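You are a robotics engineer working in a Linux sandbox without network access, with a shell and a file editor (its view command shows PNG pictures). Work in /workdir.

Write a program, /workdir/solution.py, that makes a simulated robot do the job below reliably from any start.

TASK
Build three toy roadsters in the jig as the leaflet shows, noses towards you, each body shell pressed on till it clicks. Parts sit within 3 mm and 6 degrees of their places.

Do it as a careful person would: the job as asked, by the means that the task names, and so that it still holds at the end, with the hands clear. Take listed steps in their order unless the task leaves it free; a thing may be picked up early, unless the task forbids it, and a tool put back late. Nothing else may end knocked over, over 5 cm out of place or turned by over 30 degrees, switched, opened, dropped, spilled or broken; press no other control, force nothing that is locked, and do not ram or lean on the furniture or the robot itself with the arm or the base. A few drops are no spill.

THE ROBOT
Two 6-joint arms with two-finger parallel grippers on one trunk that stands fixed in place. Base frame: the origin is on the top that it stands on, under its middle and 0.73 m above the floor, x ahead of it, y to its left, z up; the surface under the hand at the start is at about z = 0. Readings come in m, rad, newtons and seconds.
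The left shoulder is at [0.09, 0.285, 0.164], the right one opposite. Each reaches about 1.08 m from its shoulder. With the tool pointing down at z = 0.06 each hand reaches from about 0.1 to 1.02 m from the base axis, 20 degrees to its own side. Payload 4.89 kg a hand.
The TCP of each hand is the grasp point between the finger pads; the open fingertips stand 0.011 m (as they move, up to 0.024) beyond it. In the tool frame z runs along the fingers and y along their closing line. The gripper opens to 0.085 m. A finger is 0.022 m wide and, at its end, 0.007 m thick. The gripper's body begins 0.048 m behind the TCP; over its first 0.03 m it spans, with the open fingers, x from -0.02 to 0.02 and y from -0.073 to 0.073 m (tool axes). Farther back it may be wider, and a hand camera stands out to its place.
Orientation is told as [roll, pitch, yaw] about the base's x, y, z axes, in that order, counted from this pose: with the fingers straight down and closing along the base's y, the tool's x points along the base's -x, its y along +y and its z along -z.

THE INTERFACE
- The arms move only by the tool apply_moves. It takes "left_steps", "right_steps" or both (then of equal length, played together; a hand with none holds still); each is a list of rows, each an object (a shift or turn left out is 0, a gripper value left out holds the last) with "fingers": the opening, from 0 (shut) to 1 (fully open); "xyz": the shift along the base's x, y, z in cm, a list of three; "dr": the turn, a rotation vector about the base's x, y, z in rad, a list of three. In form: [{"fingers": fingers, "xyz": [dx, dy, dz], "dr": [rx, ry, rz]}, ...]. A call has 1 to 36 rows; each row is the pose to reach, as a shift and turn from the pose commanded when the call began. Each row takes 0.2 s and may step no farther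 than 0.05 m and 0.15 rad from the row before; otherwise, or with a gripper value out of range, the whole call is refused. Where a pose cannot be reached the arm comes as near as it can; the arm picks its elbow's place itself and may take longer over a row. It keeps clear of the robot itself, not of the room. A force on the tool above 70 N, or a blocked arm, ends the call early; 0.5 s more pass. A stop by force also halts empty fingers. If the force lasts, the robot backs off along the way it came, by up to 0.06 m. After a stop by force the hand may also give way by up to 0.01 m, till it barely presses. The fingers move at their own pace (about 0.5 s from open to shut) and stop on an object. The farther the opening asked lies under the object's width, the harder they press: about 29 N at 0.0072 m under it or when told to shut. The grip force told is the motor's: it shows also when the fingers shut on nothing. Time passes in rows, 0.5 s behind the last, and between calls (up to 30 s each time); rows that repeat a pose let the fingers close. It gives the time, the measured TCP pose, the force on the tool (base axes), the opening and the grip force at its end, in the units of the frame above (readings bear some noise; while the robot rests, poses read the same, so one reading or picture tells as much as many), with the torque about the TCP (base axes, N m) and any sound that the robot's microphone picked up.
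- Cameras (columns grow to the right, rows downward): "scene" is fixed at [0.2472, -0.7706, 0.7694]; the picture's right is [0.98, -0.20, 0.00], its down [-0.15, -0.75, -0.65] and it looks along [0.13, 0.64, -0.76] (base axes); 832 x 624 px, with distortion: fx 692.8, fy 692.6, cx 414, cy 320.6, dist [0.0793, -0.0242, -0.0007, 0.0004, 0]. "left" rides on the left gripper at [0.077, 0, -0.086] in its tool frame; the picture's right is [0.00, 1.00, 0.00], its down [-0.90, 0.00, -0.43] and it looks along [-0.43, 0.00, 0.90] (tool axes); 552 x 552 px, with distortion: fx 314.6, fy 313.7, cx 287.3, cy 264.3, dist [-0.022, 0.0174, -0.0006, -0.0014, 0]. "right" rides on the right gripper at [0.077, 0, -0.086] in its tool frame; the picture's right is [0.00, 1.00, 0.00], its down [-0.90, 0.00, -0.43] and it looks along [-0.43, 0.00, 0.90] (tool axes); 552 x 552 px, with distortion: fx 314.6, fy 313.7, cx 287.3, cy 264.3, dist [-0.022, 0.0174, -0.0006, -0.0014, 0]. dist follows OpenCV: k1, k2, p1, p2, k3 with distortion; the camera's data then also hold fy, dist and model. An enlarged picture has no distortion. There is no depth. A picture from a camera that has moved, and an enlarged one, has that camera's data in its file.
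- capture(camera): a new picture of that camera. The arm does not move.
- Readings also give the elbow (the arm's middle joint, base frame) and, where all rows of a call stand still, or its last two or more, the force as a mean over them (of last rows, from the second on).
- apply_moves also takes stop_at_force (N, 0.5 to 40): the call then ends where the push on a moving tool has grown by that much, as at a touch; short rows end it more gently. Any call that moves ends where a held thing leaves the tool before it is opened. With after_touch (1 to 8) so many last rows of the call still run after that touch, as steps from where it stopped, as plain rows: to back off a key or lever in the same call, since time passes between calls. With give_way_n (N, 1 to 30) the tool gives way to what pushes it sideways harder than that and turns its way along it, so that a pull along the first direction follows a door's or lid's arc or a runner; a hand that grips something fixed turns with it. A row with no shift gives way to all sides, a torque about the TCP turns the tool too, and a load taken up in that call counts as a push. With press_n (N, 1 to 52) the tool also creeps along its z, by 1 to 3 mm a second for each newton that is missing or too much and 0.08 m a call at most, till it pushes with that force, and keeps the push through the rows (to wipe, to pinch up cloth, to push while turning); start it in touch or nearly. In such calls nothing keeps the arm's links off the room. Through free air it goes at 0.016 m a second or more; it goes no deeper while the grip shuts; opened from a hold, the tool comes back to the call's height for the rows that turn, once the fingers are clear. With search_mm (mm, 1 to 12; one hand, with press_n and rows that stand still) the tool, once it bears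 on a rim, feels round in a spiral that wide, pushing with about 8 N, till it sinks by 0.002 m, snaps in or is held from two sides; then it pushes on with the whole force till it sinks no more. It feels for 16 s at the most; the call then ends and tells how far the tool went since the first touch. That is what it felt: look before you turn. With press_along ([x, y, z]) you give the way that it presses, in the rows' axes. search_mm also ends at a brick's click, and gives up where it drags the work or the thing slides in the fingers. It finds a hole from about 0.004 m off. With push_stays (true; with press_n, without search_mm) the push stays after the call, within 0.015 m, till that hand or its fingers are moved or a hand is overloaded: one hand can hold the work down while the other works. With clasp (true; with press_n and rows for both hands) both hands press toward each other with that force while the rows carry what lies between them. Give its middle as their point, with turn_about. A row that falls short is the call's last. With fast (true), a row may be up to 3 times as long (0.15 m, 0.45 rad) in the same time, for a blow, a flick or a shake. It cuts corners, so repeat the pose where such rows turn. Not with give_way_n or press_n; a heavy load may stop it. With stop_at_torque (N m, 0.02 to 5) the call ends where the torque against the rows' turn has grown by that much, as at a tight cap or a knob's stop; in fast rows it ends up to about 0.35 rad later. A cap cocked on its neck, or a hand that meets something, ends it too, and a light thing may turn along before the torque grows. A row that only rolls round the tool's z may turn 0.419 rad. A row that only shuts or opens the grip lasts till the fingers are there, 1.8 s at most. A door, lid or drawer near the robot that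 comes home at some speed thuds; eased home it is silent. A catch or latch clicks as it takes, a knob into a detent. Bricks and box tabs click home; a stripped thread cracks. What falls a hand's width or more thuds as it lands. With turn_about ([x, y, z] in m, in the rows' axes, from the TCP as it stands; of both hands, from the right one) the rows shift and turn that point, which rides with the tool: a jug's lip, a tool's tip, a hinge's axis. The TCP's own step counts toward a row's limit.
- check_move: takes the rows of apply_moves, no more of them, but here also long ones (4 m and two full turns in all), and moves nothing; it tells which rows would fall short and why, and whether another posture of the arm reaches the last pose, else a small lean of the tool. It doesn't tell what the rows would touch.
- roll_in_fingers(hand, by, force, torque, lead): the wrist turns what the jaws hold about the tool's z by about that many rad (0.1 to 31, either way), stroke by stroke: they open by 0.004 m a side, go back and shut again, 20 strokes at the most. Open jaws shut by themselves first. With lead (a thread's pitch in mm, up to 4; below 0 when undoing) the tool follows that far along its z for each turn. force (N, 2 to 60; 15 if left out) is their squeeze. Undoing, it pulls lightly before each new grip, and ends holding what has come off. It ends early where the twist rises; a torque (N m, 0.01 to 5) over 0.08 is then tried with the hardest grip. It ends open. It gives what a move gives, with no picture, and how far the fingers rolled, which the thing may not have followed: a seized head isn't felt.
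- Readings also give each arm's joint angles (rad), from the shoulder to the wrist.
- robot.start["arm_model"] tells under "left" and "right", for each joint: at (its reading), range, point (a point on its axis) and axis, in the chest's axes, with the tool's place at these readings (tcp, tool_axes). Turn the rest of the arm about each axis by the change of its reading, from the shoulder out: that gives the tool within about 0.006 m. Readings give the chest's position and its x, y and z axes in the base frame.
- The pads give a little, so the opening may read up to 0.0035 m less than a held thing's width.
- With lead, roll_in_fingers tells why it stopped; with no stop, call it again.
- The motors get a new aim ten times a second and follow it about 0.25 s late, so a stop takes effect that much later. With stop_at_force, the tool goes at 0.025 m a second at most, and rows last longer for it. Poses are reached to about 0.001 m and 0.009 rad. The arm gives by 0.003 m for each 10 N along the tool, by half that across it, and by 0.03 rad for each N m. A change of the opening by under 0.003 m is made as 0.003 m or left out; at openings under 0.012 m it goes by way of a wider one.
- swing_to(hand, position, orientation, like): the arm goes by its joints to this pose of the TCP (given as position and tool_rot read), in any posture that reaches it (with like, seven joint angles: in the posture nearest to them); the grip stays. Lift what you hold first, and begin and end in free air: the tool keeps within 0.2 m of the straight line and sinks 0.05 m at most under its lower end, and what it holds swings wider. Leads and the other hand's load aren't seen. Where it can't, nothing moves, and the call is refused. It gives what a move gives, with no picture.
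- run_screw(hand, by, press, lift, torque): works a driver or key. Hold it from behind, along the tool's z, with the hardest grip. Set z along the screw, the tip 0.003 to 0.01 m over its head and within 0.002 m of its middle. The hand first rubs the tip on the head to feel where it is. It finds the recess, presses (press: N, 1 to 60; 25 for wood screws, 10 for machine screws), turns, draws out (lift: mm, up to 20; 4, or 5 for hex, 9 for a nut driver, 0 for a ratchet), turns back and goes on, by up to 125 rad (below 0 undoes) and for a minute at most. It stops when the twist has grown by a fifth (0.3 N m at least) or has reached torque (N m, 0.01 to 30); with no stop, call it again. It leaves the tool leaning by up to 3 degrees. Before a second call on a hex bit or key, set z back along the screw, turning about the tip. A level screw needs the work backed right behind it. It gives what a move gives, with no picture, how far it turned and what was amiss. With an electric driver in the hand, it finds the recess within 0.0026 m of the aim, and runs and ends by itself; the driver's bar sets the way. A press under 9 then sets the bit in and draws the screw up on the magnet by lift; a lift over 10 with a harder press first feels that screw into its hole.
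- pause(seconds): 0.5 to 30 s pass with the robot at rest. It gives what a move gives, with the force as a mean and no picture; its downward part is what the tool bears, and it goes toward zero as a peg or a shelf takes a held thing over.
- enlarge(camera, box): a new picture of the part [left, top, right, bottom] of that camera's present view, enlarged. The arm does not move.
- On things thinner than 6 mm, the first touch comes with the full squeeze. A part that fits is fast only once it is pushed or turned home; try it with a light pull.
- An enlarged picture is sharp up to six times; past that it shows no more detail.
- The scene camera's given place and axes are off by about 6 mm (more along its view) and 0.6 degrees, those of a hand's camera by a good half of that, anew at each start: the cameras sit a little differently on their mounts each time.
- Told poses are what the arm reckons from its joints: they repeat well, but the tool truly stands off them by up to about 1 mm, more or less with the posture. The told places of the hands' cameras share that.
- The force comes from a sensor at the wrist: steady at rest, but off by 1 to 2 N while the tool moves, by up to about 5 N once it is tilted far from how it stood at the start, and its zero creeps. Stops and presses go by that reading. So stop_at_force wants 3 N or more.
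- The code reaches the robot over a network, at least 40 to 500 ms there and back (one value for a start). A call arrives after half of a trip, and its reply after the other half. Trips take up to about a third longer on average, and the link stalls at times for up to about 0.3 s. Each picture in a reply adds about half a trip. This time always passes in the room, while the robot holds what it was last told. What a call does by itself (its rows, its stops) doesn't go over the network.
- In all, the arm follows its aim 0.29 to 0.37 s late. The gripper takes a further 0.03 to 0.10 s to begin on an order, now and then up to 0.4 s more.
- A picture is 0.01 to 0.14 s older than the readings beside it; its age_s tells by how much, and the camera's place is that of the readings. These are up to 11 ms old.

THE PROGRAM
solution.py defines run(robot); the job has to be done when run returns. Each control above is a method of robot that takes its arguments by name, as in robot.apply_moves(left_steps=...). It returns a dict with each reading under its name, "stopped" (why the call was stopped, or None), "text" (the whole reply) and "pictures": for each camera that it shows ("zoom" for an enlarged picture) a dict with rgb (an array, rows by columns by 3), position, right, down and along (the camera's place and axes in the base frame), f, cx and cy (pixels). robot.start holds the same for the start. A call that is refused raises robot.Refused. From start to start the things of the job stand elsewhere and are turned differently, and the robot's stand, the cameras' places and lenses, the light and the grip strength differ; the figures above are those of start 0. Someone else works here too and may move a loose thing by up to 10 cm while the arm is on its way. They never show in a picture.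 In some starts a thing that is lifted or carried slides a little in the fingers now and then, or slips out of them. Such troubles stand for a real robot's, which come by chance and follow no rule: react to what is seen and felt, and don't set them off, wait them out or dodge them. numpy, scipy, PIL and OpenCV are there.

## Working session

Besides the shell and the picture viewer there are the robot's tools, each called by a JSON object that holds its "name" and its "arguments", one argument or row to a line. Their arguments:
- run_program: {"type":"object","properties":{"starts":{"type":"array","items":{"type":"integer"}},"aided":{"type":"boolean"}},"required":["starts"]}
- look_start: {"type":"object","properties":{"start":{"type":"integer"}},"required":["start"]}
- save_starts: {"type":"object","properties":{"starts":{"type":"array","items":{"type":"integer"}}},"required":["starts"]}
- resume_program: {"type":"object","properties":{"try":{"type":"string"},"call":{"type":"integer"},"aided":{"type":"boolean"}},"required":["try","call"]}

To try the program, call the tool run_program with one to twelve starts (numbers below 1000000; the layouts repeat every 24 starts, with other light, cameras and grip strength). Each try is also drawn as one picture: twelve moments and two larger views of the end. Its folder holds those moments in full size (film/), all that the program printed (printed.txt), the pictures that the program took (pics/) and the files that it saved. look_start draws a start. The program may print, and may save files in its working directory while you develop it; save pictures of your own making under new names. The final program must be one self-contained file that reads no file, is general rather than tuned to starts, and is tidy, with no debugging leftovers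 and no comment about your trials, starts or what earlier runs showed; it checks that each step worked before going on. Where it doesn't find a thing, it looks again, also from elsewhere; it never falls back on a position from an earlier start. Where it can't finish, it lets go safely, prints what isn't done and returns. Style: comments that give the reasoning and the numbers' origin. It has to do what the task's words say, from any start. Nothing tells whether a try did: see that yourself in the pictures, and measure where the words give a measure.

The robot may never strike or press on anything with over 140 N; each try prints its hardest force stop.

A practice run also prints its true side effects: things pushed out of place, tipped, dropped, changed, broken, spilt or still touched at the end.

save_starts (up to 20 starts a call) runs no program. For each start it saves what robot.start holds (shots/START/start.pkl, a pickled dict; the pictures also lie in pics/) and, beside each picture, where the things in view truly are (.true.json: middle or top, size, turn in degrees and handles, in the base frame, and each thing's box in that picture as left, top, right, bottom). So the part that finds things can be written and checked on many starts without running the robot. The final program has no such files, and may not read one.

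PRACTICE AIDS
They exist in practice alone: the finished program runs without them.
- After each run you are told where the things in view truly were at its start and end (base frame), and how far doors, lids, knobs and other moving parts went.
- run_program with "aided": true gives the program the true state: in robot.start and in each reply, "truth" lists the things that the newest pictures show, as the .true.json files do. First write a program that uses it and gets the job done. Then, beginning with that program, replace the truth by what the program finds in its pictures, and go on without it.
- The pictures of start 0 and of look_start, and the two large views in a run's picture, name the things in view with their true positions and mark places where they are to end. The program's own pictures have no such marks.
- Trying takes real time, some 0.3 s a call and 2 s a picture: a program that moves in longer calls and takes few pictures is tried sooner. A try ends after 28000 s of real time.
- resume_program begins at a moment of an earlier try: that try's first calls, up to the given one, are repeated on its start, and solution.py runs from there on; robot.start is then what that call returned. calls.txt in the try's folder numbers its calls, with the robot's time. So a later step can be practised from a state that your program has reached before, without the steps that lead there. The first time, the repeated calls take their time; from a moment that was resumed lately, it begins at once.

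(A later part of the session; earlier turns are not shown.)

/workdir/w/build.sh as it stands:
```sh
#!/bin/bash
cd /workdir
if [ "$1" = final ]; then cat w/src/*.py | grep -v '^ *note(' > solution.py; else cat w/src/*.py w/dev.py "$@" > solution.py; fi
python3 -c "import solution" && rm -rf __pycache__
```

```bash
cd /workdir; cat w/src/50_bench.py w/src/60_finding.py
```

```text
# ---------------------------------------------------------------- getting about

OVER_PARTS = 0.056  # 12 mm over the windscreen of a finished roadster, the tallest thing but one
OVER_ALL = 0.33     # a TCP height at which the fingertips clear the leaflet, the tallest thing
MIDDLE = np.array([0.29, 0.0, 0.0])     # of the stretch of table that both arms reach well


def raised(pose, height):
    """The pose, lifted to that height if it is lower."""
    return shift(z=max(height - pose[2, 3], 0.0)) @ pose


class Slot:
    """The place of one part: a seat on the part in another slot, which for a chassis is the jig."""

    def __init__(self, kind=None, base=None, seat=None, nest=None):
        self.kind, self.base, self.seat, self.nest = kind, base, seat, nest
        self.part = None
        self.fault = None   # what is amiss with a part that is in

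    def __str__(self):
        return f"{self.kind.name} of roadster {self.nest + 1}"

    @property
    def pose(self):
        return self.base.part.pose @ self.seat


class Bench:
    """What is known to stand on the table, and the arms' ways over it. One arm works at a time."""

    def __init__(self, robot):
        self.arms = [Arm(robot, name) for name in ("right", "left")]
        self.at_work = self.arms[0]
        self.fixtures = [Thing(stand_shape(), np.eye(4))]
        self.fixtures += [Thing(pedestal_shape(), shift(*arm.base[:2])) for arm in self.arms]
        self.housings = [Thing(housing_shape(), shift(*arm.base[:2])) for arm in self.arms]
        self.loose = []
        self.rack = []      # the axles as they lay at first
        self.mishaps = []   # the places where something went wrong
        self.jig_seen_by = {}   # each arm's reckoning has errors of its own
        self.root = Slot()
        self.slots = [Slot(CHASSIS, self.root, shift(y=(nest - 1) * NEST_PITCH * MM) @ seat, nest)
                      for nest in range(3) for seat in CHASSIS.seats]
        self.slots += [Slot(kind, base, seat, base.nest)
                       for kind in KINDS[1:] for base in self.slots for seat in kind.seats]

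    @property
    def jig(self):
        return self.root.part

    @property
    def assembly(self):
        """The jig, then the parts that are in it."""
        return [slot.part for slot in (self.root, *self.slots) if slot.part]

    @property
    def wanted(self):
        """How many parts of each kind are not yet in the jig."""
        return collections.Counter(slot.kind for slot in self.slots if not slot.part)

    def roadster(self, nest):
        return [slot.part for slot in self.slots if slot.part and slot.nest == nest]

    def around(self, part):
        """The other things that are near enough to hide some of the part from a hand above it."""
        return [thing for thing in self.loose + self.assembly + self.fixtures if thing is not part
                and np.linalg.norm(thing.middle - part.middle) < thing.shape.radius + 0.08]

    def nearest_first(self, point):
        return sorted(self.arms, key=lambda arm: np.linalg.norm(arm.base - point))

    def room(self, arm, pose):
        """How far each piece of hand, wrist and load is from the tall things and the own shoulder."""
        posture = arm.posture(pose)
        if posture is None:
            return np.array([-1.0])
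        balls = posture.balls
        if arm.load:
            balls = np.vstack([balls, np.insert(arm.carried(pose).corners, 3, 0.012, axis=1)])
        centres, radii = balls[:, :3], balls[:, 3]
        distances = [thing.distance(centres) for thing in self.fixtures + self.housings]
        distances.append(np.linalg.norm(centres - posture.shoulder, axis=1) - SHOULDER_RADIUS)
        return np.min(distances, axis=0) - radii

    def routes(self, arm, start, goal, height):
        """Lists of stops that lead up, across and down to the goal in free air; short ones first."""
        hanging = [pose[2, 3] - arm.carried(pose).corners[:, 2].min() for pose in (start, goal)
                   if arm.load]
        height = max(height, OVER_PARTS + max(hanging + [tip_reach(0)]))
        # What is too near to something at the outset must at least come no nearer.
        least = np.minimum(self.room(arm, start), 0.0) - MM
        for level in (height, height + 0.1, OVER_ALL):
            up, over = raised(start, level), raised(goal, level)
            direct = arm.line(up, over)
            hub = np.array([MIDDLE[0], 0.1 * arm.side, max(up[2, 3], over[2, 3])])
            before, halfway, after = (shift(*hub - pose[:3, 3]) @ pose
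                                      for pose in (up, direct[len(direct) // 2], over))
            for via in ([], [halfway], [before, after], [tool_pose(hub)]):
                stops = [up, *via, over, goal]
                rows = [row for a, b in zip([start] + stops, stops) for row in arm.line(a, b)]
                if all((self.room(arm, row) >= least).all() for row in rows):
                    yield stops

    def make_way(self, arm):
        """Fold the other arm away."""
        for other in self.arms:
            if other is not arm:
                self.park(other)
        self.at_work = arm

    def park(self, arm):
        if not arm.resting and not self.go(arm, arm.rest):
            raise Trouble(f"the {arm.name} arm finds no way to its rest")

    def go(self, arm, goal, height=0.0, gap=None, onward=()):
        """Take the hand to the goal, crossing at that height or more; gives whether there is a way.

        It does not set out unless it could go on from there to the `onward` poses.
        """
        if self.room(arm, goal).min() < 0:
            return False
        for stops in itertools.islice(self.routes(arm, arm.aim, goal, height), 5):
            if arm.reaches(arm.way(*stops, *onward)):
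                arm.move(*stops, gap=gap)
                return True
        return False

    def face(self, arm, point, distance, yaws=(0, 45, -45, 90, -90), leans=(15, 30, 0, -15)):
        """Aim the arm's camera at the point; gives whether one of these turns and leans allows it."""
        for yaw, lean in itertools.product(yaws, leans):
            pose = tool_pose((0, 0, 0), -arm.side * yaw * DEG, lean * DEG)
            # The middle of what the fingers leave free lies 12 degrees above the optical axis.
            target = apply(pose @ arm.mount @ turn(x=12 * DEG), (0, 0, distance))
            pose = shift(*point - target) @ pose
            if self.room(arm, pose).min() > 0.01 and self.go(arm, pose, gap=WIDE_OPEN):
                return True
        return False

    def view_of(self, place, distance=0.32):
        """A whole picture of a place, or None. From 0.32 m it shows 0.5 by 0.3 m at 1 px per mm."""
        for arm in self.nearest_first(place):
            self.make_way(arm)
            if self.face(arm, place, distance):
                return arm.look()
        return None


# ---------------------------------------------------------------- finding

# Places that together show the table within reach, then the same ground again from between them.
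SURVEY = [np.array([x, y, 0.0]) for x, y in (
    (0.2, -0.3), (0.41, -0.3), (0.2, 0.3), (0.43, 0.3), (0.2, 0), (0.45, 0), (0.3, -0.5), (0.3, 0.5),
    (0.12, -0.18), (0.12, 0.18), (0.56, 0.2), (0.54, 0.45))]
SURE = 0.45     # the merit that true parts reach in a survey, and clutter does not


def find_large(view, shape, step, screens):
    """The best match of a large thing that faces the robot within 45 degrees, or None."""
    poses = [turn(z=angle) for angle in np.arange(-45 * DEG, 45 * DEG, step / shape.radius)]
    found = []
    for score, pose in scan(view, shape, poses, step, screens, 2)[:8]:
        thing = Thing(shape, pose)
        # The camera's mount is not yet known, which shows as an error in height and tilt.
        motion = align([view], [thing], pose, spread(8, 8, 8, 1, 1, 3), (6, 5, 4, 3, 2, 1.5), screens)
        thing.pose = motion @ pose
        # Two edges of a wall fit a corner of the leaflet well, so it counts how much of it is seen.
        thing.merit = view.support([thing], screens) * min(1.0, 1.5 * view.share(thing, screens))
        found.append(thing)
    return max((thing for thing in found if thing.merit > SURE), key=MERIT, default=None)


def find_leaflet(bench):
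    """Note where the leaflet stands, looking from above it, so that the hands can keep off it."""
    for arm in bench.arms:
        arm.move(raised(arm.aim, OVER_ALL))
    for y, lean in ((0.25, -10), (0.12, -20), (0.4, -5)):
        found = []
        for arm in bench.arms:
            if bench.go(arm, tool_pose((0.3, y * arm.side, 0.38), 0, lean * DEG), OVER_ALL, WIDE_OPEN):
                view = arm.look()
                found.append(find_large(view, LEAFLET, 8 * MM, bench.fixtures))
                note("leaflet", view, [t for t in found[-1:] if t], found[-1] and (found[-1].merit, six(found[-1].pose)))
        if any(found):
            pose = max(filter(None, found), key=MERIT).pose
            bench.fixtures.append(Thing(leaflet_shape(margin=8), pose))
            return
    raise Trouble("the leaflet is not in sight, so the hands cannot be kept off it")


def find_jig(bench):
    for place in (MIDDLE, *SURVEY):
        view = bench.view_of(place)
        jig = view and find_large(view, JIG, 4 * MM, bench.fixtures)
        if jig:
            note("jig", view, [jig], jig.merit, six(jig.pose))
            bench.root.part = jig
            return
    raise Trouble("the jig is not in sight")


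def calibrate(bench, arm):
    """Find the camera's true mount, and the jig's place, from views of the jig from several sides.

    The told mount is up to a centimetre off, and the parts have less than 1 mm of play.
    """
    bench.make_way(arm)
    jig = bench.jig
    guess = np.concatenate([np.zeros(6), jig.pose[:2, 3], [heading(jig.pose)]])
    doubt = np.concatenate([spread(3, 3, 6, 0.4, 0.4, 0.4), [5 * MM, 5 * MM, DEG]])
    sightings = []

    def unpack(x):
        return arm.told_mount @ nudge(x[:6]), shift(*x[6:8]) @ turn(z=x[8])

    def misses(x):
        mount, pose = unpack(x)
        errors = [(view.pixels(apply(inverse(view.hand.pose @ mount) @ pose, points)) - pixels)
                  / view.scale(jig.middle) / MM for view, points, pixels in sightings]
        return np.concatenate([np.concatenate(errors).ravel(), (x - guess) / doubt])

    # Turning the hand tells the mount's error from the jig's; the last three are spares.
    for yaw, lean, distance in ((0, 20, 0.24), (0, -10, 0.17), (90, 0, 0.19), (170, 0, 0.18),
                                (130, 15, 0.22), (50, 10, 0.2), (-30, 0, 0.2)):
        if not bench.face(arm, jig.middle, distance, (yaw, yaw - 30), (lean, lean + 15)):
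            continue
        view = arm.look(apply(jig.pose, grid(0.06, 0.1, 0.02)))
        poses = [shift(*depth * MM * view.camera[:3, 2]) @ turned(jig.pose, angle * DEG)
                 for depth in range(-20, 21, 4) for angle in (-1, 0, 1)]
        seen = best_fit(view, jig, poses, grid(0.016, 0.016, 2 * MM), 2.5 * MM, spread(6, 6, 6, 2, 2, 2))
        note("calibrate", view, [seen])
        if seen.merit > 0.7:
            points = view.outline([seen])[0][::5]
            sightings.append((view, apply(inverse(seen.pose), points), view.project(points)))
            arm.mount, jig.pose = unpack(least_squares(misses, guess, x_scale=MM).x)
        if len(sightings) == 4:
            bench.jig_seen_by[arm] = jig.pose
            note("mount", None, [], arm.name, six(inverse(arm.told_mount) @ arm.mount), six(jig.pose), np.sqrt(np.mean(least_squares(misses, guess, x_scale=MM).fun ** 2)))
            return
    raise Trouble(f"the {arm.name} camera does not see the jig from enough sides")


def refit_assembly(bench, view, nest=None, screens=()):
    """Move the jig and all in it to where this view sees them, then one roadster within its nest.

    The jig is screwed down, but the arm's errors vary with its posture; a chassis has 0.6 mm of play.
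    """
    def refit(things, doubt, screens):
        motion = align([view], things, things[0].pose, doubt, (2, 1.5, 1, 0.7, 0.6), screens)
        for thing in things:
            thing.pose = motion @ thing.pose

    back = bench.jig_seen_by[bench.at_work] @ inverse(bench.jig.pose)
    for thing in bench.assembly:
        thing.pose = back @ thing.pose
    refit(bench.assembly, spread(0.6, 0.6, 0.4, 0.05, 0.05, 0.2), screens)
    if bench.roadster(nest):
        refit(bench.roadster(nest), spread(0.7, 0.4, 0.01, 0.01, 0.01, 0.5), [bench.jig, *screens])


def refit_lying(view, part, reach, screens):
    """A part that lies flat, as it fits best near where it is believed to be, either way round."""
    round_ = part.kind is AXLE
    poses = [turned(part.pose, (angle + flip) * DEG)
             for angle in np.linspace(-7.5, 7.5, 7) for flip in ((0,) if round_ else (0, 180))]
    doubt = spread(3, 3, 3, 2, 0.01, 4) if round_ else spread(3, 3, 1, 0.5, 0.5, 4)
    return best_fit(view, part, poses, grid(reach, reach, 1.2 * MM), 1.2 * MM, doubt, screens, 5)


def refit_askew(view, part, screens):
    """The same for a part that may lean on something, at any height."""
    round_ = part.kind is AXLE
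    ray, middle = unit(part.middle - view.eye), shift(*part.shape.middle)
    angles = (-7 * DEG, 0, 7 * DEG)
    poses = [shift(*depth * ray) @ part.pose @ middle @ turn(z=flip) @ turn(*tip) @ inverse(middle)
             for depth in (-0.01, 0, 0.01) for flip in ((0, np.pi) if part.kind is CHASSIS else (0,))
             for tip in itertools.product(angles, (0,) if round_ else angles, angles)]
    doubt = spread(6, 6, 6, 8, 0.01 if round_ else 8, 8)
    poses = [pose for _, pose in best_matches(view, part.shape, poses, grid(0.009, 0.009, 1.5 * MM),
                                              1.5 * MM, 6)]
    return best_fit(view, part, poses, np.zeros((1, 3)), 1.5 * MM, doubt, screens, 4)


def parts_in(view, kind, screens):
    """The likely parts of a kind that stand upright on the table (or lie in the rack) in a view."""
    lying = shift(z=(WHEEL_RADIUS + RACK_FLOOR) * MM) if kind is AXLE else np.eye(4)
    poses = [turn(z=angle * DEG) @ lying for angle in range(0, 180 if kind is AXLE else 360, 6)]
    tried = []
    for score, pose in scan(view, kind.shape, poses, 3 * MM, screens, 3 * len(kind.seats))[:24]:
        if score > 0.22 and all(np.linalg.norm(pose[:3, 3] - place) > 7 * MM for place in tried):
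            tried.append(pose[:3, 3])
            part = refit_lying(view, kind.at(pose), 0.01, screens)
            # An axle's few edges also fit a piece of any larger part fairly well.
            part.merit -= 0.1 * (kind is AXLE)
            if part.merit > SURE and view.share(part, screens) > 0.4:
                yield part


def near(one, other):
    return np.linalg.norm(one.middle - other.middle) < one.shape.radius + other.shape.radius


def overlap(one, other):
    """Whether two things take up the same room, more than a touch would explain."""
    return near(one, other) and any(
        (a.distance(apply(b.pose, b.shape.points[::3])) < 0).mean() > 0.1
        or np.linalg.norm(a.middle - b.middle) < 0.006 and a.kind is b.kind
        for a, b in ((one, other), (other, one)))


def take_stock(bench, view, found):
    """Keep the best of the old and new matches, as many of each kind as are not yet in the jig."""
    for part in bench.loose:
        # What this view should show counts for little unless it is found again.
        if view.share(part, bench.fixtures + bench.assembly) > 0.8:
            part.merit *= 0.7
    wanted, kept = bench.wanted, []
    for part in sorted(bench.loose + found, key=MERIT, reverse=True):
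        if wanted[part.kind] and not any(overlap(part, other) for other in kept + bench.assembly):
            wanted[part.kind] -= 1
            kept.append(part)
    bench.loose = kept
    note("survey", view, kept, " ".join(f"{p.kind.name[-4:]}{p.merit:.2f}" for p in kept))


def survey(bench, place):
    """Look at a place for parts that lie flat."""
    view = bench.view_of(place)
    if view:
        screens = bench.fixtures + bench.assembly
        take_stock(bench, view, [part for kind in bench.wanted for part in parts_in(view, kind, screens)])


def strays_in(view, kind, place, known):
    """The likely parts of a kind within 0.12 m of a place, however they lie."""
    round_ = kind is AXLE
    poses = [turn(z=yaw * DEG) @ turn(y=pitch * DEG) @ turn(x=roll * DEG) @ shift(*-kind.shape.middle)
             for yaw in range(0, 360, 9) for pitch in ((0,) if round_ else (-18, 0, 18))
             for roll in (range(0, 91, 10) if round_ else range(0, 360, 18))]
    # The lowest corner is tried 8 mm up, between table and nests; the fit finds the true height.
    poses = [shift(z=0.008 - kind.at(pose).corners[:, 2].min()) @ pose for pose in poses]
    view.explained = view.project(view.outline(known)[0])
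    tiles = place + grid(TILE / 2, TILE / 2, TILE / 2)[[0, 2, 6, 8]]
    for _, pose in scan(view, kind.shape, poses, 3.5 * MM, (), 8, tiles)[:14]:
        part = kind.at(pose)
        screens = [thing for thing in known if near(part, thing)]
        part = refit_askew(view, part, ())
        if part.merit > 0.3:
            part = refit_askew(view, part, screens)
            part.merit *= min(1.0, 0.4 + view.share(part, screens))
        if part.merit > SURE + 0.05:
            yield part


def seek_stray(bench, kind, place):
    """Look closely at a place where a part may have fallen."""
    view = bench.view_of(place, 0.24)
    if view:
        refit_assembly(bench, view)
        known = bench.assembly + [part for part in bench.loose if part.kind is not kind]
        found = list(strays_in(view, kind, place, known))
        note("stray", view, sorted(found, key=MERIT)[::-1][:1] + known, kind.name, place / MM, *[x for p in sorted(found, key=MERIT)[::-1][:3] for x in (p.merit, six(p.pose))])
        take_stock(bench, view, found)
```

```bash
cd /workdir; cat w/src/70_handling.py
```

```text
# ---------------------------------------------------------------- picking up

HOVER = 0.07    # this far above its grip, a part is in the middle of the hand's picture
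SEEN = 0.55     # from close by, a true fit has a support of 0.65 to 0.9, and one 1 mm off under 0.55

Grip = collections.namedtuple("Grip", "cost arm part pinch hold gap")


def finger_room(pose, gap, things):
    """How far fingers, palm and camera are from the table and the things."""
    points = apply(pose, hand_shape(round(gap / MM)).points)
    centres, radii = apply(pose, BODY_BALLS[:, :3]), BODY_BALLS[:, 3]
    things = [thing for thing in things if np.linalg.norm(thing.middle - pose[:3, 3]) < 0.25]
    return min([points[:, 2].min(), (centres[:, 2] - radii).min()]
               + [thing.distance(points).min() for thing in things]
               + [(thing.distance(centres) - radii).min() for thing in things])


def holds_of(pinch):
    """The tool's poses on the part for a pinch: either way round, at several leans."""
    for flip, lean in itertools.product((0, np.pi), np.array([0, 10, 20, 30, 42, -12, -25]) * DEG):
        # A leaning pad's lower corner, 11 mm from its middle, takes the place of its tip.
        yield (pinch.frame @ shift(z=11 * MM * abs(np.sin(lean))) @ turn(z=flip) @ turn(y=lean)
               @ TOOL_DOWN @ shift(z=-tip_reach(pinch.width)))


def grips(bench, part, pinches, seat=None):
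    """The ways to hold a part that leave room where it lies, and in the seat if one is given."""
    neighbours = [thing for thing in bench.loose + bench.assembly if thing is not part]
    for pinch in pinches:
        for arm, hold in itertools.product(bench.arms, holds_of(pinch)):
            poses = [pose @ hold for pose in (part.pose, seat) if pose is not None]
            slant = max(tilt(pose @ TOOL_DOWN) for pose in poses)
            room = min(bench.room(arm, backed(pose, back)).min() for pose in poses for back in (0, HOVER))
            if slant > 55 * DEG or room < 0:
                continue
            for short, spare in itertools.product((0, 2), (12, 8, 5)):
                gap, shallow = pinch.width + spare * MM, hold @ shift(z=-short * MM)
                if finger_room(part.pose @ shallow, gap, neighbours) > MM:
                    # Upright fingers hold best; next come room to spare, a short reach, and keeping on.
                    cost = (slant / (10 * DEG) + 100 * max(0.02 - room, 0) + (12 - spare) / 4 + short
                            + 2 * np.linalg.norm(part.middle - arm.base) + 0.5 * arm.resting
                            + 0.1 * abs(heading(poses[-1])) - 2 * part.merit)
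                    yield Grip(cost, arm, part, pinch, shallow, gap)
                    break


def reach_for(bench, slot):
    """Bring a hand over the part that is best taken for the slot; gives the grip, or None.

    What has fallen on the jig comes first, since it is in the way.
    """
    parts = [part for part in bench.loose if part.kind is slot.kind]
    fallen = [part for part in parts if bench.jig.distance(part.corners * (1, 1, 0)).min() < MM]
    pinches = slot.kind.pinches
    for group, way in itertools.product((fallen, parts), ((pinches[:1], slot.pose), (pinches,))):
        options = [grip for part in group for grip in grips(bench, part, *way)]
        for grip in sorted(options, key=lambda grip: grip.cost)[:10]:
            bench.make_way(grip.arm)
            pose = grip.part.pose @ grip.hold
            note("grip", None, [], grip.arm.name, grip.cost, "pinch", pinches.index(grip.pinch), six(inverse(grip.pinch.frame) @ grip.hold @ TOOL_DOWN)[3:], grip.gap / MM, six(grip.part.pose))
            if bench.go(grip.arm, backed(pose, HOVER), gap=grip.gap, onward=[pose]):
                return grip
    return None


def surroundings(part, margin):
    return np.concatenate([part.corners + offset for offset in grid(margin, margin, margin)])


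def close_in(bench, slot):
    """Get a hand over a part for the slot, and see from close by just how that lies."""
    searches = itertools.chain((functools.partial(survey, bench, place) for place in SURVEY),
                               (functools.partial(seek_stray, bench, slot.kind, place)
                                for place in bench.mishaps[::-1][:3] + [MIDDLE]))
    for _ in range(4):
        while (grip := reach_for(bench, slot)) is None:
            search = next(searches, None)
            if search is None:
                raise Impasse(f"no {slot.kind.name} is to be found within reach")
            search()
        part, screens = grip.part, bench.around(grip.part)
        view = grip.arm.look(surroundings(part, 0.012))
        seen = refit_lying(view, part, 0.012, screens)
        if seen.merit < 0.7 or tilt(part.pose) > 2 * DEG:
            seen = max(seen, refit_askew(view, part, screens), key=MERIT)
        note("locate", view, [seen, *[t for t in screens if t.kind or t.shape is JIG]], part.kind.name, six(seen.pose), six(inverse(part.pose) @ seen.pose))
        if seen.merit < SEEN:
            bench.loose.remove(part)
            raise Trouble(f"the {part.kind.name} is not where it was seen")
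        change = np.linalg.norm(seen.corners - part.corners, axis=1).max()
        part.pose, part.merit = seen.pose, seen.merit
        # The grip was chosen for the old pose: it stands if little has changed and it still has room.
        neighbours = [thing for thing in bench.loose + bench.assembly if thing is not part]
        if change < 8 * MM and finger_room(part.pose @ grip.hold, grip.gap, neighbours) > 0.3 * MM:
            return grip
    raise Trouble(f"the {slot.kind.name} looks different each time")


def pick(bench, grip):
    """Close the fingers on the part that the hand hovers over, and see that they have it."""
    _, arm, part, pinch, hold, _ = grip
    kind, pose = part.kind, part.pose @ hold
    arm.move(backed(pose, 0.03))
    if arm.feel(pose, 6, pace=3 * MM) and np.linalg.norm(difference(arm.pose, pose)[:3]) > 3 * MM:
        arm.move(backed(arm.aim, 0.05))
        raise Trouble(f"the fingers met something beside the {kind.name}")
    arm.grip(pinch.width)
    note("closed", None, [], arm.gap / MM, six(inverse(pose) @ arm.pose), arm.reply[arm.name + "_ft_force"], arm.reply[arm.name + "_gripper_force"])
    # The closing fingers centre the part and square it; only x, z and pitch stay as they were.
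    miss = inverse(arm.pose) @ pose
    miss = shift(miss[0, 3], 0, miss[2, 3]) @ turn(y=rotation_vector(miss)[1])
    arm.load = kind.at(miss @ inverse(hold))
    if kind is SHELL and pinch in kind.pinches[:2]:
        arm.load.shape = shell_shape(round(arm.gap / pinch.width, 2))
    if not (arm.holds and refit_load(arm, arm.look(part.corners), bench.around(part))):
        arm.release()
        raise Trouble(f"the fingers did not get hold of the {kind.name} as planned")
    bench.loose.remove(part)
    draw_out(bench, arm)


def draw_out(bench, arm):
    """If an arm's base overhangs the load, slide it out low over the table by the shortest free way."""
    def covered(pose):
        points = apply(arm.carried(pose).pose, arm.load.shape.points[::4])
        return any(housing.distance(points + (0, 0, 0.1)).min() < 0.012 for housing in bench.housings)

    def free(pose):
        load = arm.carried(pose)
        points = apply(load.pose, load.shape.points[::4])
        return (finger_room(pose, arm.gap, bench.loose) > MM
                and all(part.distance(points).min() > MM for part in bench.loose if near(load, part)))

    if covered(arm.aim):
        start = shift(z=3 * MM) @ arm.aim
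        for offset in sorted(grid(0.07, 0.07, 0.007), key=np.linalg.norm):
            goal = shift(*offset) @ start
            rows = arm.line(start, goal, 5 * MM)
            if (not covered(goal) and bench.room(arm, goal).min() > 0 and all(map(free, rows))
                    and arm.reaches(rows)):
                note("draw out", None, [], offset / MM)
                arm.move(start)
                arm.feel(goal, 8, pace=4 * MM)
                return


def refit_load(arm, view, screens=()):
    """See how the load sits in the fingers, where it may slide or tip; gives whether it is seen."""
    part, tool = arm.carried(view.hand.pose), view.hand.pose
    # The pads hold it about 6 mm behind their tips. An axle held by its ends turns without showing it.
    pivot = tool @ shift(z=tip_reach(arm.gap) - 6 * MM)
    spins = part.kind is AXLE and arm.width == AXLE.pinches[0].width
    poses = [pivot @ turn(y=pitch * DEG) @ inverse(pivot) @ part.pose
             for pitch in ((0,) if spins else range(-44, 45, 2))]
    shifts = grid(0.012, 0.008, 0.8 * MM)[:, [0, 2, 1]] @ tool[:3, :3].T
    pitch = 0.01 if spins else 1
    stayed = best_fit(view, part, [part.pose], np.zeros((1, 3)), 0.8 * MM,
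                      spread(0.4, 0.5, 0.3, 0.7, pitch, 0.7), screens, frame=pivot)
    poses = [pose for _, pose in best_matches(view, part.shape, poses, shifts, 0.8 * MM, 8)]
    slid = best_fit(view, part, poses, np.zeros((1, 3)), 0.8 * MM, spread(3, 0.7, 3, 1.5, 4 * pitch, 1.5),
                    screens, 8, pivot)
    seen = slid if slid.merit > stayed.merit + 0.04 else stayed
    note("held", view, [seen], "SLID" if seen is slid else "stayed", stayed.merit, six(inverse(part.pose) @ stayed.pose), slid.merit, six(inverse(part.pose) @ slid.pose), arm.gap / MM)
    if seen.merit > SEEN:
        arm.load.pose = inverse(tool) @ seen.pose
    return seen.merit > SEEN


def free_spots(bench, radius, start):
    """Places on the table between the arms with that much room around them, nearest first."""
    spots = MIDDLE + (0.05, 0, 0) + grid(0.12, 0.24, 0.03)
    things = [bench.jig] + bench.fixtures + bench.loose + bench.rack
    room = np.min([thing.distance(spots + (0, 0, 0.005)) for thing in things], axis=0)
    lack = np.maximum(radius - room, 0)
    return spots[np.argsort(50 * lack + np.linalg.norm(spots - start, axis=1))][:5]


def lay_down(bench, arm):
    """Lay the load on a free spot of the table, as nearly upright as the hand can turn it there."""
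    spare = 14 * MM
    load = arm.carried(arm.aim)
    # The part is first turned about its length till its y is level, then about y.
    roll = np.arctan2(load.pose[2, 1], load.pose[2, 2])
    yaw = np.arctan2(load.pose[1, 0], load.pose[0, 0])
    spots = free_spots(bench, load.shape.radius + 0.03, load.middle)
    for left in np.sign(roll) * np.append(np.arange(0, abs(roll), 4 * DEG), abs(roll)):
        pose = turn(z=yaw) @ turn(x=left) @ inverse(arm.load.pose)
        lowest, fingers = arm.carried(pose).corners[:, 2].min(), finger_room(pose, arm.width + spare, [])
        # Fingers that reach under the part leave it that far to fall.
        if lowest - fingers > 6 * MM and left != roll:
            continue
        for spot, angle in itertools.product(spots, (0, 45, -45, 90, -90, 180)):
            goal = shift(*spot[:2], -min(lowest, fingers - MM)) @ turn(z=angle * DEG) @ pose
            if (finger_room(goal, arm.width + spare, bench.loose + bench.assembly + bench.rack) > 0
                    and bench.room(arm, backed(goal, 0.05)).min() > 0
                    and bench.go(arm, shift(z=0.02) @ goal, onward=[goal])):
                arm.feel(goal, 5)
                part = load.kind.at(arm.carried(arm.pose).pose)
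                note("laid", None, [], six(part.pose), left / DEG)
                arm.release(spare)
                return part.middle
    raise Trouble(f"there is no room to lay the {load.kind.name} down")


# ---------------------------------------------------------------- putting in

def line_up(bench, arm, slot):
    """Bring the load over its seat, seeing both in one picture."""
    name = slot.kind.name
    for _ in range(4):
        goal = slot.pose @ inverse(arm.load.pose)
        if finger_room(goal, arm.gap, bench.assembly) < -0.8 * MM:
            raise Trouble(f"the {name} has slid so that the fingers would be in its way")
        over = shift(z=OVER_PARTS - arm.carried(goal).corners[:, 2].min()) @ goal
        if not bench.go(arm, over, onward=[goal]):
            raise Trouble(f"there is no way to the jig with the {name}")
        view = arm.look(np.concatenate([arm.carried(arm.pose).corners,
                                        apply(slot.pose, grid(0.04, 0.04, 0.04))]))
        if not refit_load(arm, view):
            raise Trouble(f"the {name} is not in the fingers as it was taken")
        part = arm.carried(view.hand.pose)
        refit_assembly(bench, view, slot.nest, [part])
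        note("over", view, [part, slot.base.part, *[t for t in bench.assembly if t is not slot.base.part]], six(inverse(slot.pose) @ part.pose), 'jig', six(inverse(bench.jig_seen_by[arm]) @ bench.jig.pose))
        change = difference(slot.pose @ inverse(arm.load.pose), goal)
        if (np.abs(change) < spread(3, 3, 2, 3, 3, 3)).all():
            return
    raise Trouble(f"the {name} keeps sliding in the fingers")


def insert(bench, arm, slot):
    """Lower the load into its seat. If it bears too high up, lift it and aim a little aside."""
    for x, y in ((0, 0), (0, 0), (0.8, 0), (-0.8, 0)):
        line_up(bench, arm, slot)
        goal = slot.pose @ shift(x * MM, y * MM) @ inverse(arm.load.pose)
        # An axle's thin rod must not be pressed on the floor: it is let go 1 mm short, in its slot.
        depth = MM if slot.kind is AXLE else -1.5 * MM
        if not arm.feel(shift(z=slot.kind.entry) @ goal, 6, pace=5 * MM):
            arm.feel(shift(z=depth) @ goal, 6, pace=1.5 * MM)
        miss = inverse(slot.pose) @ arm.carried(arm.pose).pose
        note("touch", None, [], six(miss), arm.reply[arm.name + "_ft_force"], bool(arm.reply["stopped"]), arm.gap / MM)
        if miss[2, 3] < slot.kind.bears:
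            return
    raise Trouble(f"the {slot} does not go in")


def press_home(arm, clicks):
    """Press down, harder each time, till there are more clicks than that; push fits take 6 to 24 N."""
    for force in (18, 27, 36, 48):
        if arm.clicks == clicks:
            arm.follow([arm.aim] * 10, press_n=force, press_along=[0, 0, -1])
            note("press", None, [], force, six(arm.pose @ TOOL_DOWN), arm.reply[arm.name + "_ft_force"], arm.reply.get("heard"), arm.gap / MM)
    return arm.clicks > clicks


def look_at_seat(bench, arm, slot):
    """The part as it fits best in or just over the slot."""
    part = slot.kind.at(slot.pose)
    view = arm.look(np.concatenate([part.corners, apply(slot.pose, grid(0.06, 0.06, 0.06))]))
    refit_assembly(bench, view, slot.nest, [part])
    shifts = np.concatenate([grid(0.004, 0.003, MM) + (0, 0, z * MM) for z in range(-3, 10)])
    doubt = spread(2, 1, 1, 2, 0.01 if slot.kind is AXLE else 2, 2)
    screens = bench.around(part)
    seated = best_fit(view, part, [slot.pose], grid(0.002, 0.002, MM), MM, doubt * (1, 1, 0.4, 1, 1, 1), screens)
    raised_ = best_fit(view, part, [slot.pose], shifts, MM, doubt, screens)
    part = raised_ if raised_.merit > seated.merit + 0.04 else seated
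    note("seated", view, [part, *bench.assembly], str(slot), six(inverse(slot.pose) @ part.pose), 'jig', six(inverse(bench.jig_seen_by[arm]) @ bench.jig.pose))
    return part


def fill(bench, slot):
    """Fetch a part, put it into the slot, and see that it sits there."""
    grip = close_in(bench, slot)
    pick(bench, grip)
    if grip.pinch is not slot.kind.pinches[0]:
        raise Trouble(f"the {slot.kind.name} has to be laid down and taken anew")
    arm, clicks = grip.arm, grip.arm.clicks
    insert(bench, arm, slot)
    if slot.kind is SHELL and not press_home(arm, clicks):
        slot.fault = "was not heard to click"
    arm.release()
    part = look_at_seat(bench, arm, slot)
    miss = difference(part.pose, slot.pose)
    # A seated part is within its play. A shell is fast by now, and is judged with its roadster.
    seated = part.merit > SEEN and (np.abs(miss) < spread(1.2, 2, 1.5, 2.3, 2, 4)).all()
    if not seated and slot.kind is not SHELL:
        raise Trouble(f"the {slot} is not in its seat")
    slot.part = part.at(displaced(slot.pose, seated * miss * (1, 1, 0, 0, 0, 1)))


# ---------------------------------------------------------------- the job

SETBACKS = 10   # for one part; then the job is given up


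def get_bearings(bench):
    find_leaflet(bench)
    find_jig(bench)
    for arm in bench.arms:
        calibrate(bench, arm)
        for place in SURVEY[:4]:
            if place[1] * arm.side > 0:
                survey(bench, place)
    bench.rack = [part.at(part.pose) for part in bench.loose if part.kind is AXLE]


def recover(bench, kind):
    """After a setback, empty the hand and look how things lie where it happened."""
    arm = bench.at_work
    place = lay_down(bench, arm) if arm.load else arm.pose[:3, 3]
    bench.mishaps.append(place * (1, 1, 0))
    survey(bench, bench.mishaps[-1])
    seek_stray(bench, kind, bench.mishaps[-1])


def build(bench):
    """Fill the slots in the leaflet's order."""
    for slot in bench.slots:
        for setbacks in range(SETBACKS):
            try:
                if setbacks:
                    recover(bench, slot.kind)
                fill(bench, slot)
                break
            except Trouble as trouble:
                note("TROUBLE", None, [], slot, trouble)
                print(f"Trying again: {trouble}.")
        else:
            raise Impasse(f"the {slot} failed {SETBACKS} times")


def inspect(bench):
    """Look at the finished roadsters, and note any that is off by the task's 3 mm or 6 degrees."""
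    arm = bench.at_work
    if not bench.face(arm, bench.jig.middle, 0.24):
        raise Trouble("the finished roadsters cannot be looked at")
    view = arm.look(bench.jig.corners)
    refit_assembly(bench, view)
    for slot in bench.slots:
        if slot.kind is SHELL:
            seen = refit_lying(view, slot.part, 0.005, bench.around(slot.part))
            miss = difference(seen.pose, slot.base.pose @ slot.seat)
            note("final", view, [seen], miss[:3] / MM, miss[3:] / DEG)
            if seen.merit < SURE or np.linalg.norm(miss[:3]) > 3 * MM or np.linalg.norm(miss[3:]) > 6 * DEG:
                slot.fault = "is not seen in its place"


def withdraw(bench, arm):
    """Set down whatever the hand still holds, right where it is, and fold the arm away."""
    try:
        if arm.load:
            arm.feel(shift(z=-arm.carried(arm.aim).corners[:, 2].min()) @ arm.aim, 4)
            arm.release()
        bench.park(arm)
    except Trouble as trouble:
        print(f"The {arm.name} arm stays where it is: {trouble}.")


def run(robot):
    bench = Bench(robot)
    try:
        get_bearings(bench)
        build(bench)
        inspect(bench)
    except (Trouble, Impasse) as reason:
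        print(f"Stopped: {reason}.")
    withdraw(bench, bench.at_work)
    undone = [f"the {slot} {slot.fault or 'is not in'}" for slot in bench.slots
              if slot.fault or not slot.part]
    print("Not done: " + "; ".join(undone) + "." if undone else "Three roadsters stand in the jig.")
```

```bash
cd /workdir; w/build.sh; cat > w/lg.sh <<'E'
#!/bin/bash
# usage: lg.sh run pattern [width]
grep -E "$2" /workdir/runs/$1/notes.txt | sed 's/np.float64//g; s/  */ /g; s/\[ /[/g; s/stopped in row.*the force on the tool changed.*/STOP/' | cut -c1-${3:-170}
E
```

```text
(no output)
```

{"name": "run_program", "arguments": {
  "starts": [6,11,16,19,20,1],
  "aided": true
}}

```text
start 6: the program ran to its end; ended at 618 s after 312 calls; force stops 0; side effects: none; picture: runs/013_start6/film.png
truly, at the start (base frame, m): roadster chassis middle [0.171, 0.264, 0.007], turned -96.0 degrees; wheel axle middle [0.428, 0.388, 0.013], turned -15.0 degrees; wheel axle middle [0.42, 0.357, 0.013], turned -15.0 degrees; seat tub middle [0.39, -0.079, 0.013], turned -13.0 degrees; roadster chassis middle [0.217, 0.336, 0.007], turned -104.0 degrees; wheel axle middle [0.412, 0.326, 0.013], turned -15.0 degrees; wheel axle middle [0.404, 0.295, 0.013], turned -15.0 degrees; seat tub middle [0.375, -0.272, 0.013], turned 26.0 degrees; wheel axle middle [0.395, 0.264, 0.013], turned -15.0 degrees; wheel axle middle [0.387, 0.233, 0.013], turned -15.0 degrees; seat tub middle [0.126, -0.265, 0.013], turned -96.0 degrees; body shell middle [0.166, -0.118, 0.015], turned -94.0 degrees; body shell middle [0.253, -0.195, 0.015], turned -95.0 degrees; body shell middle [0.252, -0.285, 0.015], turned -80.0 degrees; roadster leaflet middle [0.569, -0.284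, 0.133], turned -95.0 degrees; axle rack middle [0.408, 0.311, 0.004], turned -105.0 degrees
truly, at the end (base frame, m): wheel axle middle [0.249, 0.158, 0.018], turned -90.0 degrees; wheel axle middle [0.315, 0.07, 0.018], turned -90.0 degrees; seat tub middle [0.283, 0.07, 0.03], turned -90.0 degrees; wheel axle middle [0.249, 0.07, 0.018], turned -90.0 degrees; wheel axle middle [0.316, -0.019, 0.018], turned -90.0 degrees; seat tub middle [0.282, -0.018, 0.03], turned -90.0 degrees; roadster chassis middle [0.282, 0.07, 0.021], turned -90.0 degrees; wheel axle middle [0.316, 0.158, 0.018], turned -90.0 degrees; wheel axle middle [0.249, -0.018, 0.018], turned -90.0 degrees; seat tub middle [0.282, 0.158, 0.03], turned -90.0 degrees; body shell middle [0.281, -0.019, 0.031], turned -90.0 degrees; body shell middle [0.282, 0.158, 0.031], turned -90.0 degrees; body shell middle [0.282, 0.07, 0.031], turned -90.0 degrees
Trying again: the seat tub has to be laid down and taken anew.
Three roadsters stand in the jig.
END 618s sim, 1189s real

start 11: the program ran to its end; ended at 660 s after 316 calls; force stops 0; side effects: none; picture: runs/013_start11/film.png
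truly, at the start (base frame, m): roadster chassis middle [0.252, 0.257, 0.007], turned -81.0 degrees; wheel axle middle [0.476, 0.378, 0.013], turned 15.0 degrees; wheel axle middle [0.484, 0.347, 0.013], turned 15.0 degrees; seat tub middle [0.361, -0.145, 0.013], turned -19.0 degrees; roadster chassis middle [0.258, 0.346, 0.007], turned -94.0 degrees; wheel axle middle [0.493, 0.316, 0.013], turned 15.0 degrees; wheel axle middle [0.501, 0.285, 0.013], turned 15.0 degrees; seat tub middle [0.36, -0.286, 0.013], turned 9.0 degrees; roadster chassis middle [0.234, 0.456, 0.007], turned -112.0 degrees; wheel axle middle [0.509, 0.254, 0.013], turned 15.0 degrees; wheel axle middle [0.517, 0.223, 0.013], turned 15.0 degrees; seat tub middle [0.134, -0.288, 0.013], turned -89.0 degrees; body shell middle [0.17, -0.113, 0.015], turned -111.0 degrees; body shell middle [0.258, -0.211, 0.015], turned -90.0 degrees; body shell middle [0.264, -0.279, 0.015], turned -91.0 degrees; roadster leaflet middle [0.509, -0.286, 0.133], turned -91.0 degrees
truly, at the end (base frame, m): roadster chassis middle [0.281, -0.019, 0.021], turned -90.0 degrees; wheel axle middle [0.315, -0.019, 0.018], turned -90.0 degrees; wheel axle middle [0.249, -0.019, 0.018], turned -90.0 degrees; seat tub middle [0.283, -0.018, 0.03], turned -90.0 degrees; roadster chassis middle [0.282, 0.07, 0.021], turned -90.0 degrees; wheel axle middle [0.315, 0.07, 0.018], turned -90.0 degrees; wheel axle middle [0.249, 0.07, 0.018], turned -90.0 degrees; seat tub middle [0.282, 0.07, 0.03], turned -89.0 degrees; wheel axle middle [0.315, 0.157, 0.018], turned -90.0 degrees; wheel axle middle [0.249, 0.157, 0.018], turned -90.0 degrees; seat tub middle [0.283, 0.158, 0.03], turned -90.0 degrees; body shell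 middle [0.282, 0.158, 0.031], turned -90.0 degrees; body shell middle [0.281, -0.019, 0.031], turned -90.0 degrees; body shell middle [0.282, 0.07, 0.031], turned -90.0 degrees
Trying again: the seat tub has to be laid down and taken anew.
Three roadsters stand in the jig.
END 660s sim, 1309s real

start 16: the program ran to its end; ended at 1841 s after 563 calls; force stops 0; side effects: none; picture: runs/013_start16/film.png
truly, at the start (base frame, m): roadster chassis middle [0.209, 0.152, 0.007], turned -74.0 degrees; wheel axle middle [0.391, 0.333, 0.013], turned -10.0 degrees; wheel axle middle [0.386, 0.302, 0.013], turned -10.0 degrees; seat tub middle [0.37, -0.241, 0.013], turned -3.0 degrees; roadster chassis middle [0.239, 0.22, 0.007], turned -89.0 degrees; wheel axle middle [0.381, 0.27, 0.013], turned -10.0 degrees; wheel axle middle [0.375, 0.239, 0.013], turned -10.0 degrees; seat tub middle [0.359, -0.339, 0.013], turned -5.0 degrees; roadster chassis middle [0.152, 0.324, 0.007], turned -90.0 degrees; wheel axle middle [0.37, 0.207, 0.013], turned -10.0 degrees; wheel axle middle [0.365, 0.176, 0.013], turned -10.0 degrees; seat tub middle [0.332, -0.48, 0.013], turned -64.0 degrees; body shell middle [0.27, -0.212, 0.015], turned -87.0 degrees; body shell middle [0.247, -0.296, 0.015], turned -89.0 degrees; body shell middle [0.189, -0.39, 0.015], turned -92.0 degrees; roadster leaflet middle [0.547, -0.337, 0.133], turned -94.0 degrees
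truly, at the end (base frame, m): wheel axle middle [0.316, -0.031, 0.018], turned -90.0 degrees; wheel axle middle [0.249, 0.058, 0.018], turned -90.0 degrees; seat tub middle [0.283, -0.031, 0.03], turned -90.0 degrees; roadster chassis middle [0.281, -0.031, 0.021], turned -90.0 degrees; wheel axle middle [0.25, -0.031, 0.018], turned -90.0 degrees; wheel axle middle [0.315, 0.058, 0.018], turned -90.0 degrees; seat tub middle [0.282, -0.117, 0.03], turned -90.0 degrees; wheel axle middle [0.315, -0.118, 0.018], turned -90.0 degrees; wheel axle middle [0.249, -0.118, 0.018], turned -90.0 degrees; seat tub middle [0.283, 0.058, 0.03], turned -90.0 degrees; body shell middle [0.281, -0.118, 0.031], turned -90.0 degrees; body shell middle [0.281, -0.031, 0.031], turned -90.0 degrees; body shell middle [0.281, 0.058, 0.031], turned -90.0 degrees
Trying again: the fingers did not get hold of the chassis as planned.
Trying again: the fingers did not get hold of the chassis as planned.
Trying again: the fingers did not get hold of the chassis as planned.
Trying again: the fingers did not get hold of the chassis as planned.
Trying again: the chassis has to be laid down and taken anew.
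Trying again: the chassis has to be laid down and taken anew.
Trying again: the chassis has to be laid down and taken anew.
Three roadsters stand in the jig.
END 1841s sim, 2985s real

start 19: the program ran to its end; ended at 584 s after 300 calls; force stops 0; side effects: none; picture: runs/013_start19/film.png
truly, at the start (base frame, m): roadster chassis middle [0.188, 0.196, 0.007], turned -84.0 degrees; wheel axle middle [0.484, 0.342, 0.013], turned -26.0 degrees; wheel axle middle [0.47, 0.313, 0.013], turned -26.0 degrees; seat tub middle [0.292, -0.174, 0.013], turned -13.0 degrees; roadster chassis middle [0.141, 0.278, 0.007], turned -93.0 degrees; wheel axle middle [0.456, 0.284, 0.013], turned -26.0 degrees; wheel axle middle [0.442, 0.255, 0.013], turned -26.0 degrees; seat tub middle [0.337, -0.357, 0.013], turned 18.0 degrees; roadster chassis middle [0.211, 0.379, 0.007], turned -74.0 degrees; wheel axle middle [0.428, 0.227, 0.013], turned -26.0 degrees; wheel axle middle [0.414, 0.198, 0.013], turned -26.0 degrees; seat tub middle [0.25, -0.423, 0.013], turned -110.0 degrees; body shell middle [0.267, -0.259, 0.015], turned -89.0 degrees; roadster leaflet middle [0.538, -0.255, 0.133], turned -102.0 degrees; axle rack middle [0.449, 0.27, 0.004], turned -116.0 degrees
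truly, at the end (base frame, m): wheel axle middle [0.316, 0.107, 0.018], turned -90.0 degrees; wheel axle middle [0.315, -0.069, 0.018], turned -90.0 degrees; seat tub middle [0.282, -0.068, 0.03], turned -90.0 degrees; roadster chassis middle [0.281, 0.108, 0.021], turned -90.0 degrees; wheel axle middle [0.315, 0.02, 0.018], turned -90.0 degrees; wheel axle middle [0.249, -0.068, 0.018], turned -90.0 degrees; seat tub middle [0.282, 0.019, 0.03], turned -90.0 degrees; roadster chassis middle [0.281, 0.02, 0.021], turned -90.0 degrees; wheel axle middle [0.25, 0.107, 0.018], turned -90.0 degrees; wheel axle middle [0.249, 0.02, 0.018], turned -90.0 degrees; seat tub middle [0.282, 0.107, 0.03], turned -90.0 degrees; body shell middle [0.281, -0.068, 0.031], turned -90.0 degrees; body shell middle [0.281, 0.02, 0.031], turned -90.0 degrees; body shell middle [0.281, 0.108, 0.031], turned -90.0 degrees
Three roadsters stand in the jig.
END 584s sim, 1126s real

start 20: the program ran to its end; ended at 668 s after 338 calls; force stops 0; side effects: none; picture: runs/013_start20/film.png
truly, at the start (base frame, m): roadster chassis middle [0.17, 0.242, 0.007], turned -83.0 degrees; wheel axle middle [0.447, 0.33, 0.013], turned 17.0 degrees; wheel axle middle [0.456, 0.299, 0.013], turned 17.0 degrees; seat tub middle [0.375, -0.112, 0.013], turned -22.0 degrees; roadster chassis middle [0.301, 0.329, 0.007], turned -67.0 degrees; wheel axle middle [0.465, 0.269, 0.013], turned 17.0 degrees; wheel axle middle [0.475, 0.238, 0.013], turned 17.0 degrees; seat tub middle [0.36, -0.273, 0.013], turned 15.0 degrees; roadster chassis middle [0.272, 0.436, 0.007], turned -113.0 degrees; wheel axle middle [0.484, 0.207, 0.013], turned 17.0 degrees; wheel axle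 middle [0.493, 0.177, 0.013], turned 17.0 degrees; seat tub middle [0.118, -0.301, 0.013], turned -123.0 degrees; body shell middle [0.234, -0.112, 0.015], turned -92.0 degrees; body shell middle [0.231, -0.203, 0.015], turned -87.0 degrees; body shell middle [0.233, -0.279, 0.015], turned -92.0 degrees; roadster leaflet middle [0.539, -0.282, 0.133], turned -83.0 degrees
truly, at the end (base frame, m): roadster chassis middle [0.281, 0.07, 0.021], turned -90.0 degrees; wheel axle middle [0.316, 0.07, 0.018], turned -90.0 degrees; wheel axle middle [0.315, 0.158, 0.018], turned -90.0 degrees; seat tub middle [0.282, 0.07, 0.03], turned -90.0 degrees; roadster chassis middle [0.281, -0.018, 0.021], turned -90.0 degrees; wheel axle middle [0.249, 0.07, 0.018], turned -90.0 degrees; wheel axle middle [0.25, 0.158, 0.018], turned -90.0 degrees; seat tub middle [0.282, -0.018, 0.03], turned -90.0 degrees; roadster chassis middle [0.281, 0.158, 0.021], turned -90.0 degrees; wheel axle middle [0.249, -0.019, 0.018], turned -90.0 degrees; wheel axle middle [0.315, -0.019, 0.018], turned -90.0 degrees; seat tub middle [0.282, 0.157, 0.03], turned -90.0 degrees; body shell middle [0.281, -0.018, 0.031], turned -90.0 degrees; body shell middle [0.281, 0.07, 0.031], turned -90.0 degrees; body shell middle [0.281, 0.158, 0.031], turned -89.0 degrees
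Trying again: the seat tub has to be laid down and taken anew.
Trying again: the seat tub has to be laid down and taken anew.
Three roadsters stand in the jig.
END 668s sim, 1343s real

start 1: the program ran to its end; ended at 749 s after 336 calls; force stops 0; side effects: none; picture: runs/013_start1/film.png
truly, at the start (base frame, m): roadster chassis middle [0.227, 0.175, 0.007], turned -94.0 degrees; wheel axle middle [0.354, 0.347, 0.013], turned 3.0 degrees; wheel axle middle [0.356, 0.315, 0.013], turned 3.0 degrees; seat tub middle [0.366, -0.228, 0.013], turned -13.0 degrees; roadster chassis middle [0.215, 0.25, 0.007], turned -94.0 degrees; wheel axle middle [0.358, 0.283, 0.013], turned 3.0 degrees; wheel axle middle [0.36, 0.251, 0.013], turned 3.0 degrees; seat tub middle [0.303, -0.372, 0.013], turned -21.0 degrees; roadster chassis middle [0.24, 0.335, 0.007], turned -114.0 degrees; wheel axle middle [0.361, 0.219, 0.013], turned 3.0 degrees; wheel axle middle [0.363, 0.187, 0.013], turned 3.0 degrees; seat tub middle [0.318, -0.496, 0.013], turned -98.0 degrees; body shell middle [0.119, -0.215, 0.015], turned -88.0 degrees; body shell middle [0.254, -0.263, 0.015], turned -78.0 degrees; body shell middle [0.197, -0.378, 0.015], turned -101.0 degrees; roadster leaflet middle [0.563, -0.296, 0.133], turned -71.0 degrees
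truly, at the end (base frame, m): wheel axle middle [0.25, 0.058, 0.018], turned -90.0 degrees; wheel axle middle [0.315, -0.119, 0.018], turned -91.0 degrees; seat tub middle [0.282, -0.119, 0.03], turned -90.0 degrees; roadster chassis middle [0.281, -0.031, 0.021], turned -90.0 degrees; wheel axle middle [0.315, -0.031, 0.018], turned -90.0 degrees; wheel axle middle [0.249, -0.118, 0.018], turned -90.0 degrees; seat tub middle [0.282, -0.031, 0.03], turned -91.0 degrees; roadster chassis middle [0.282, 0.058, 0.021], turned -90.0 degrees; wheel axle middle [0.249, -0.031, 0.018], turned -90.0 degrees; wheel axle middle [0.316, 0.057, 0.018], turned -90.0 degrees; seat tub middle [0.283, 0.057, 0.03], turned -90.0 degrees; body shell middle [0.281, -0.119, 0.031], turned -90.0 degrees; body shell middle [0.281, -0.031, 0.031], turned -90.0 degrees; body shell middle [0.282, 0.058, 0.031], turned -90.0 degrees
Trying again: the fingers did not get hold of the chassis as planned.
Three roadsters stand in the jig.
END 749s sim, 1402s real
```

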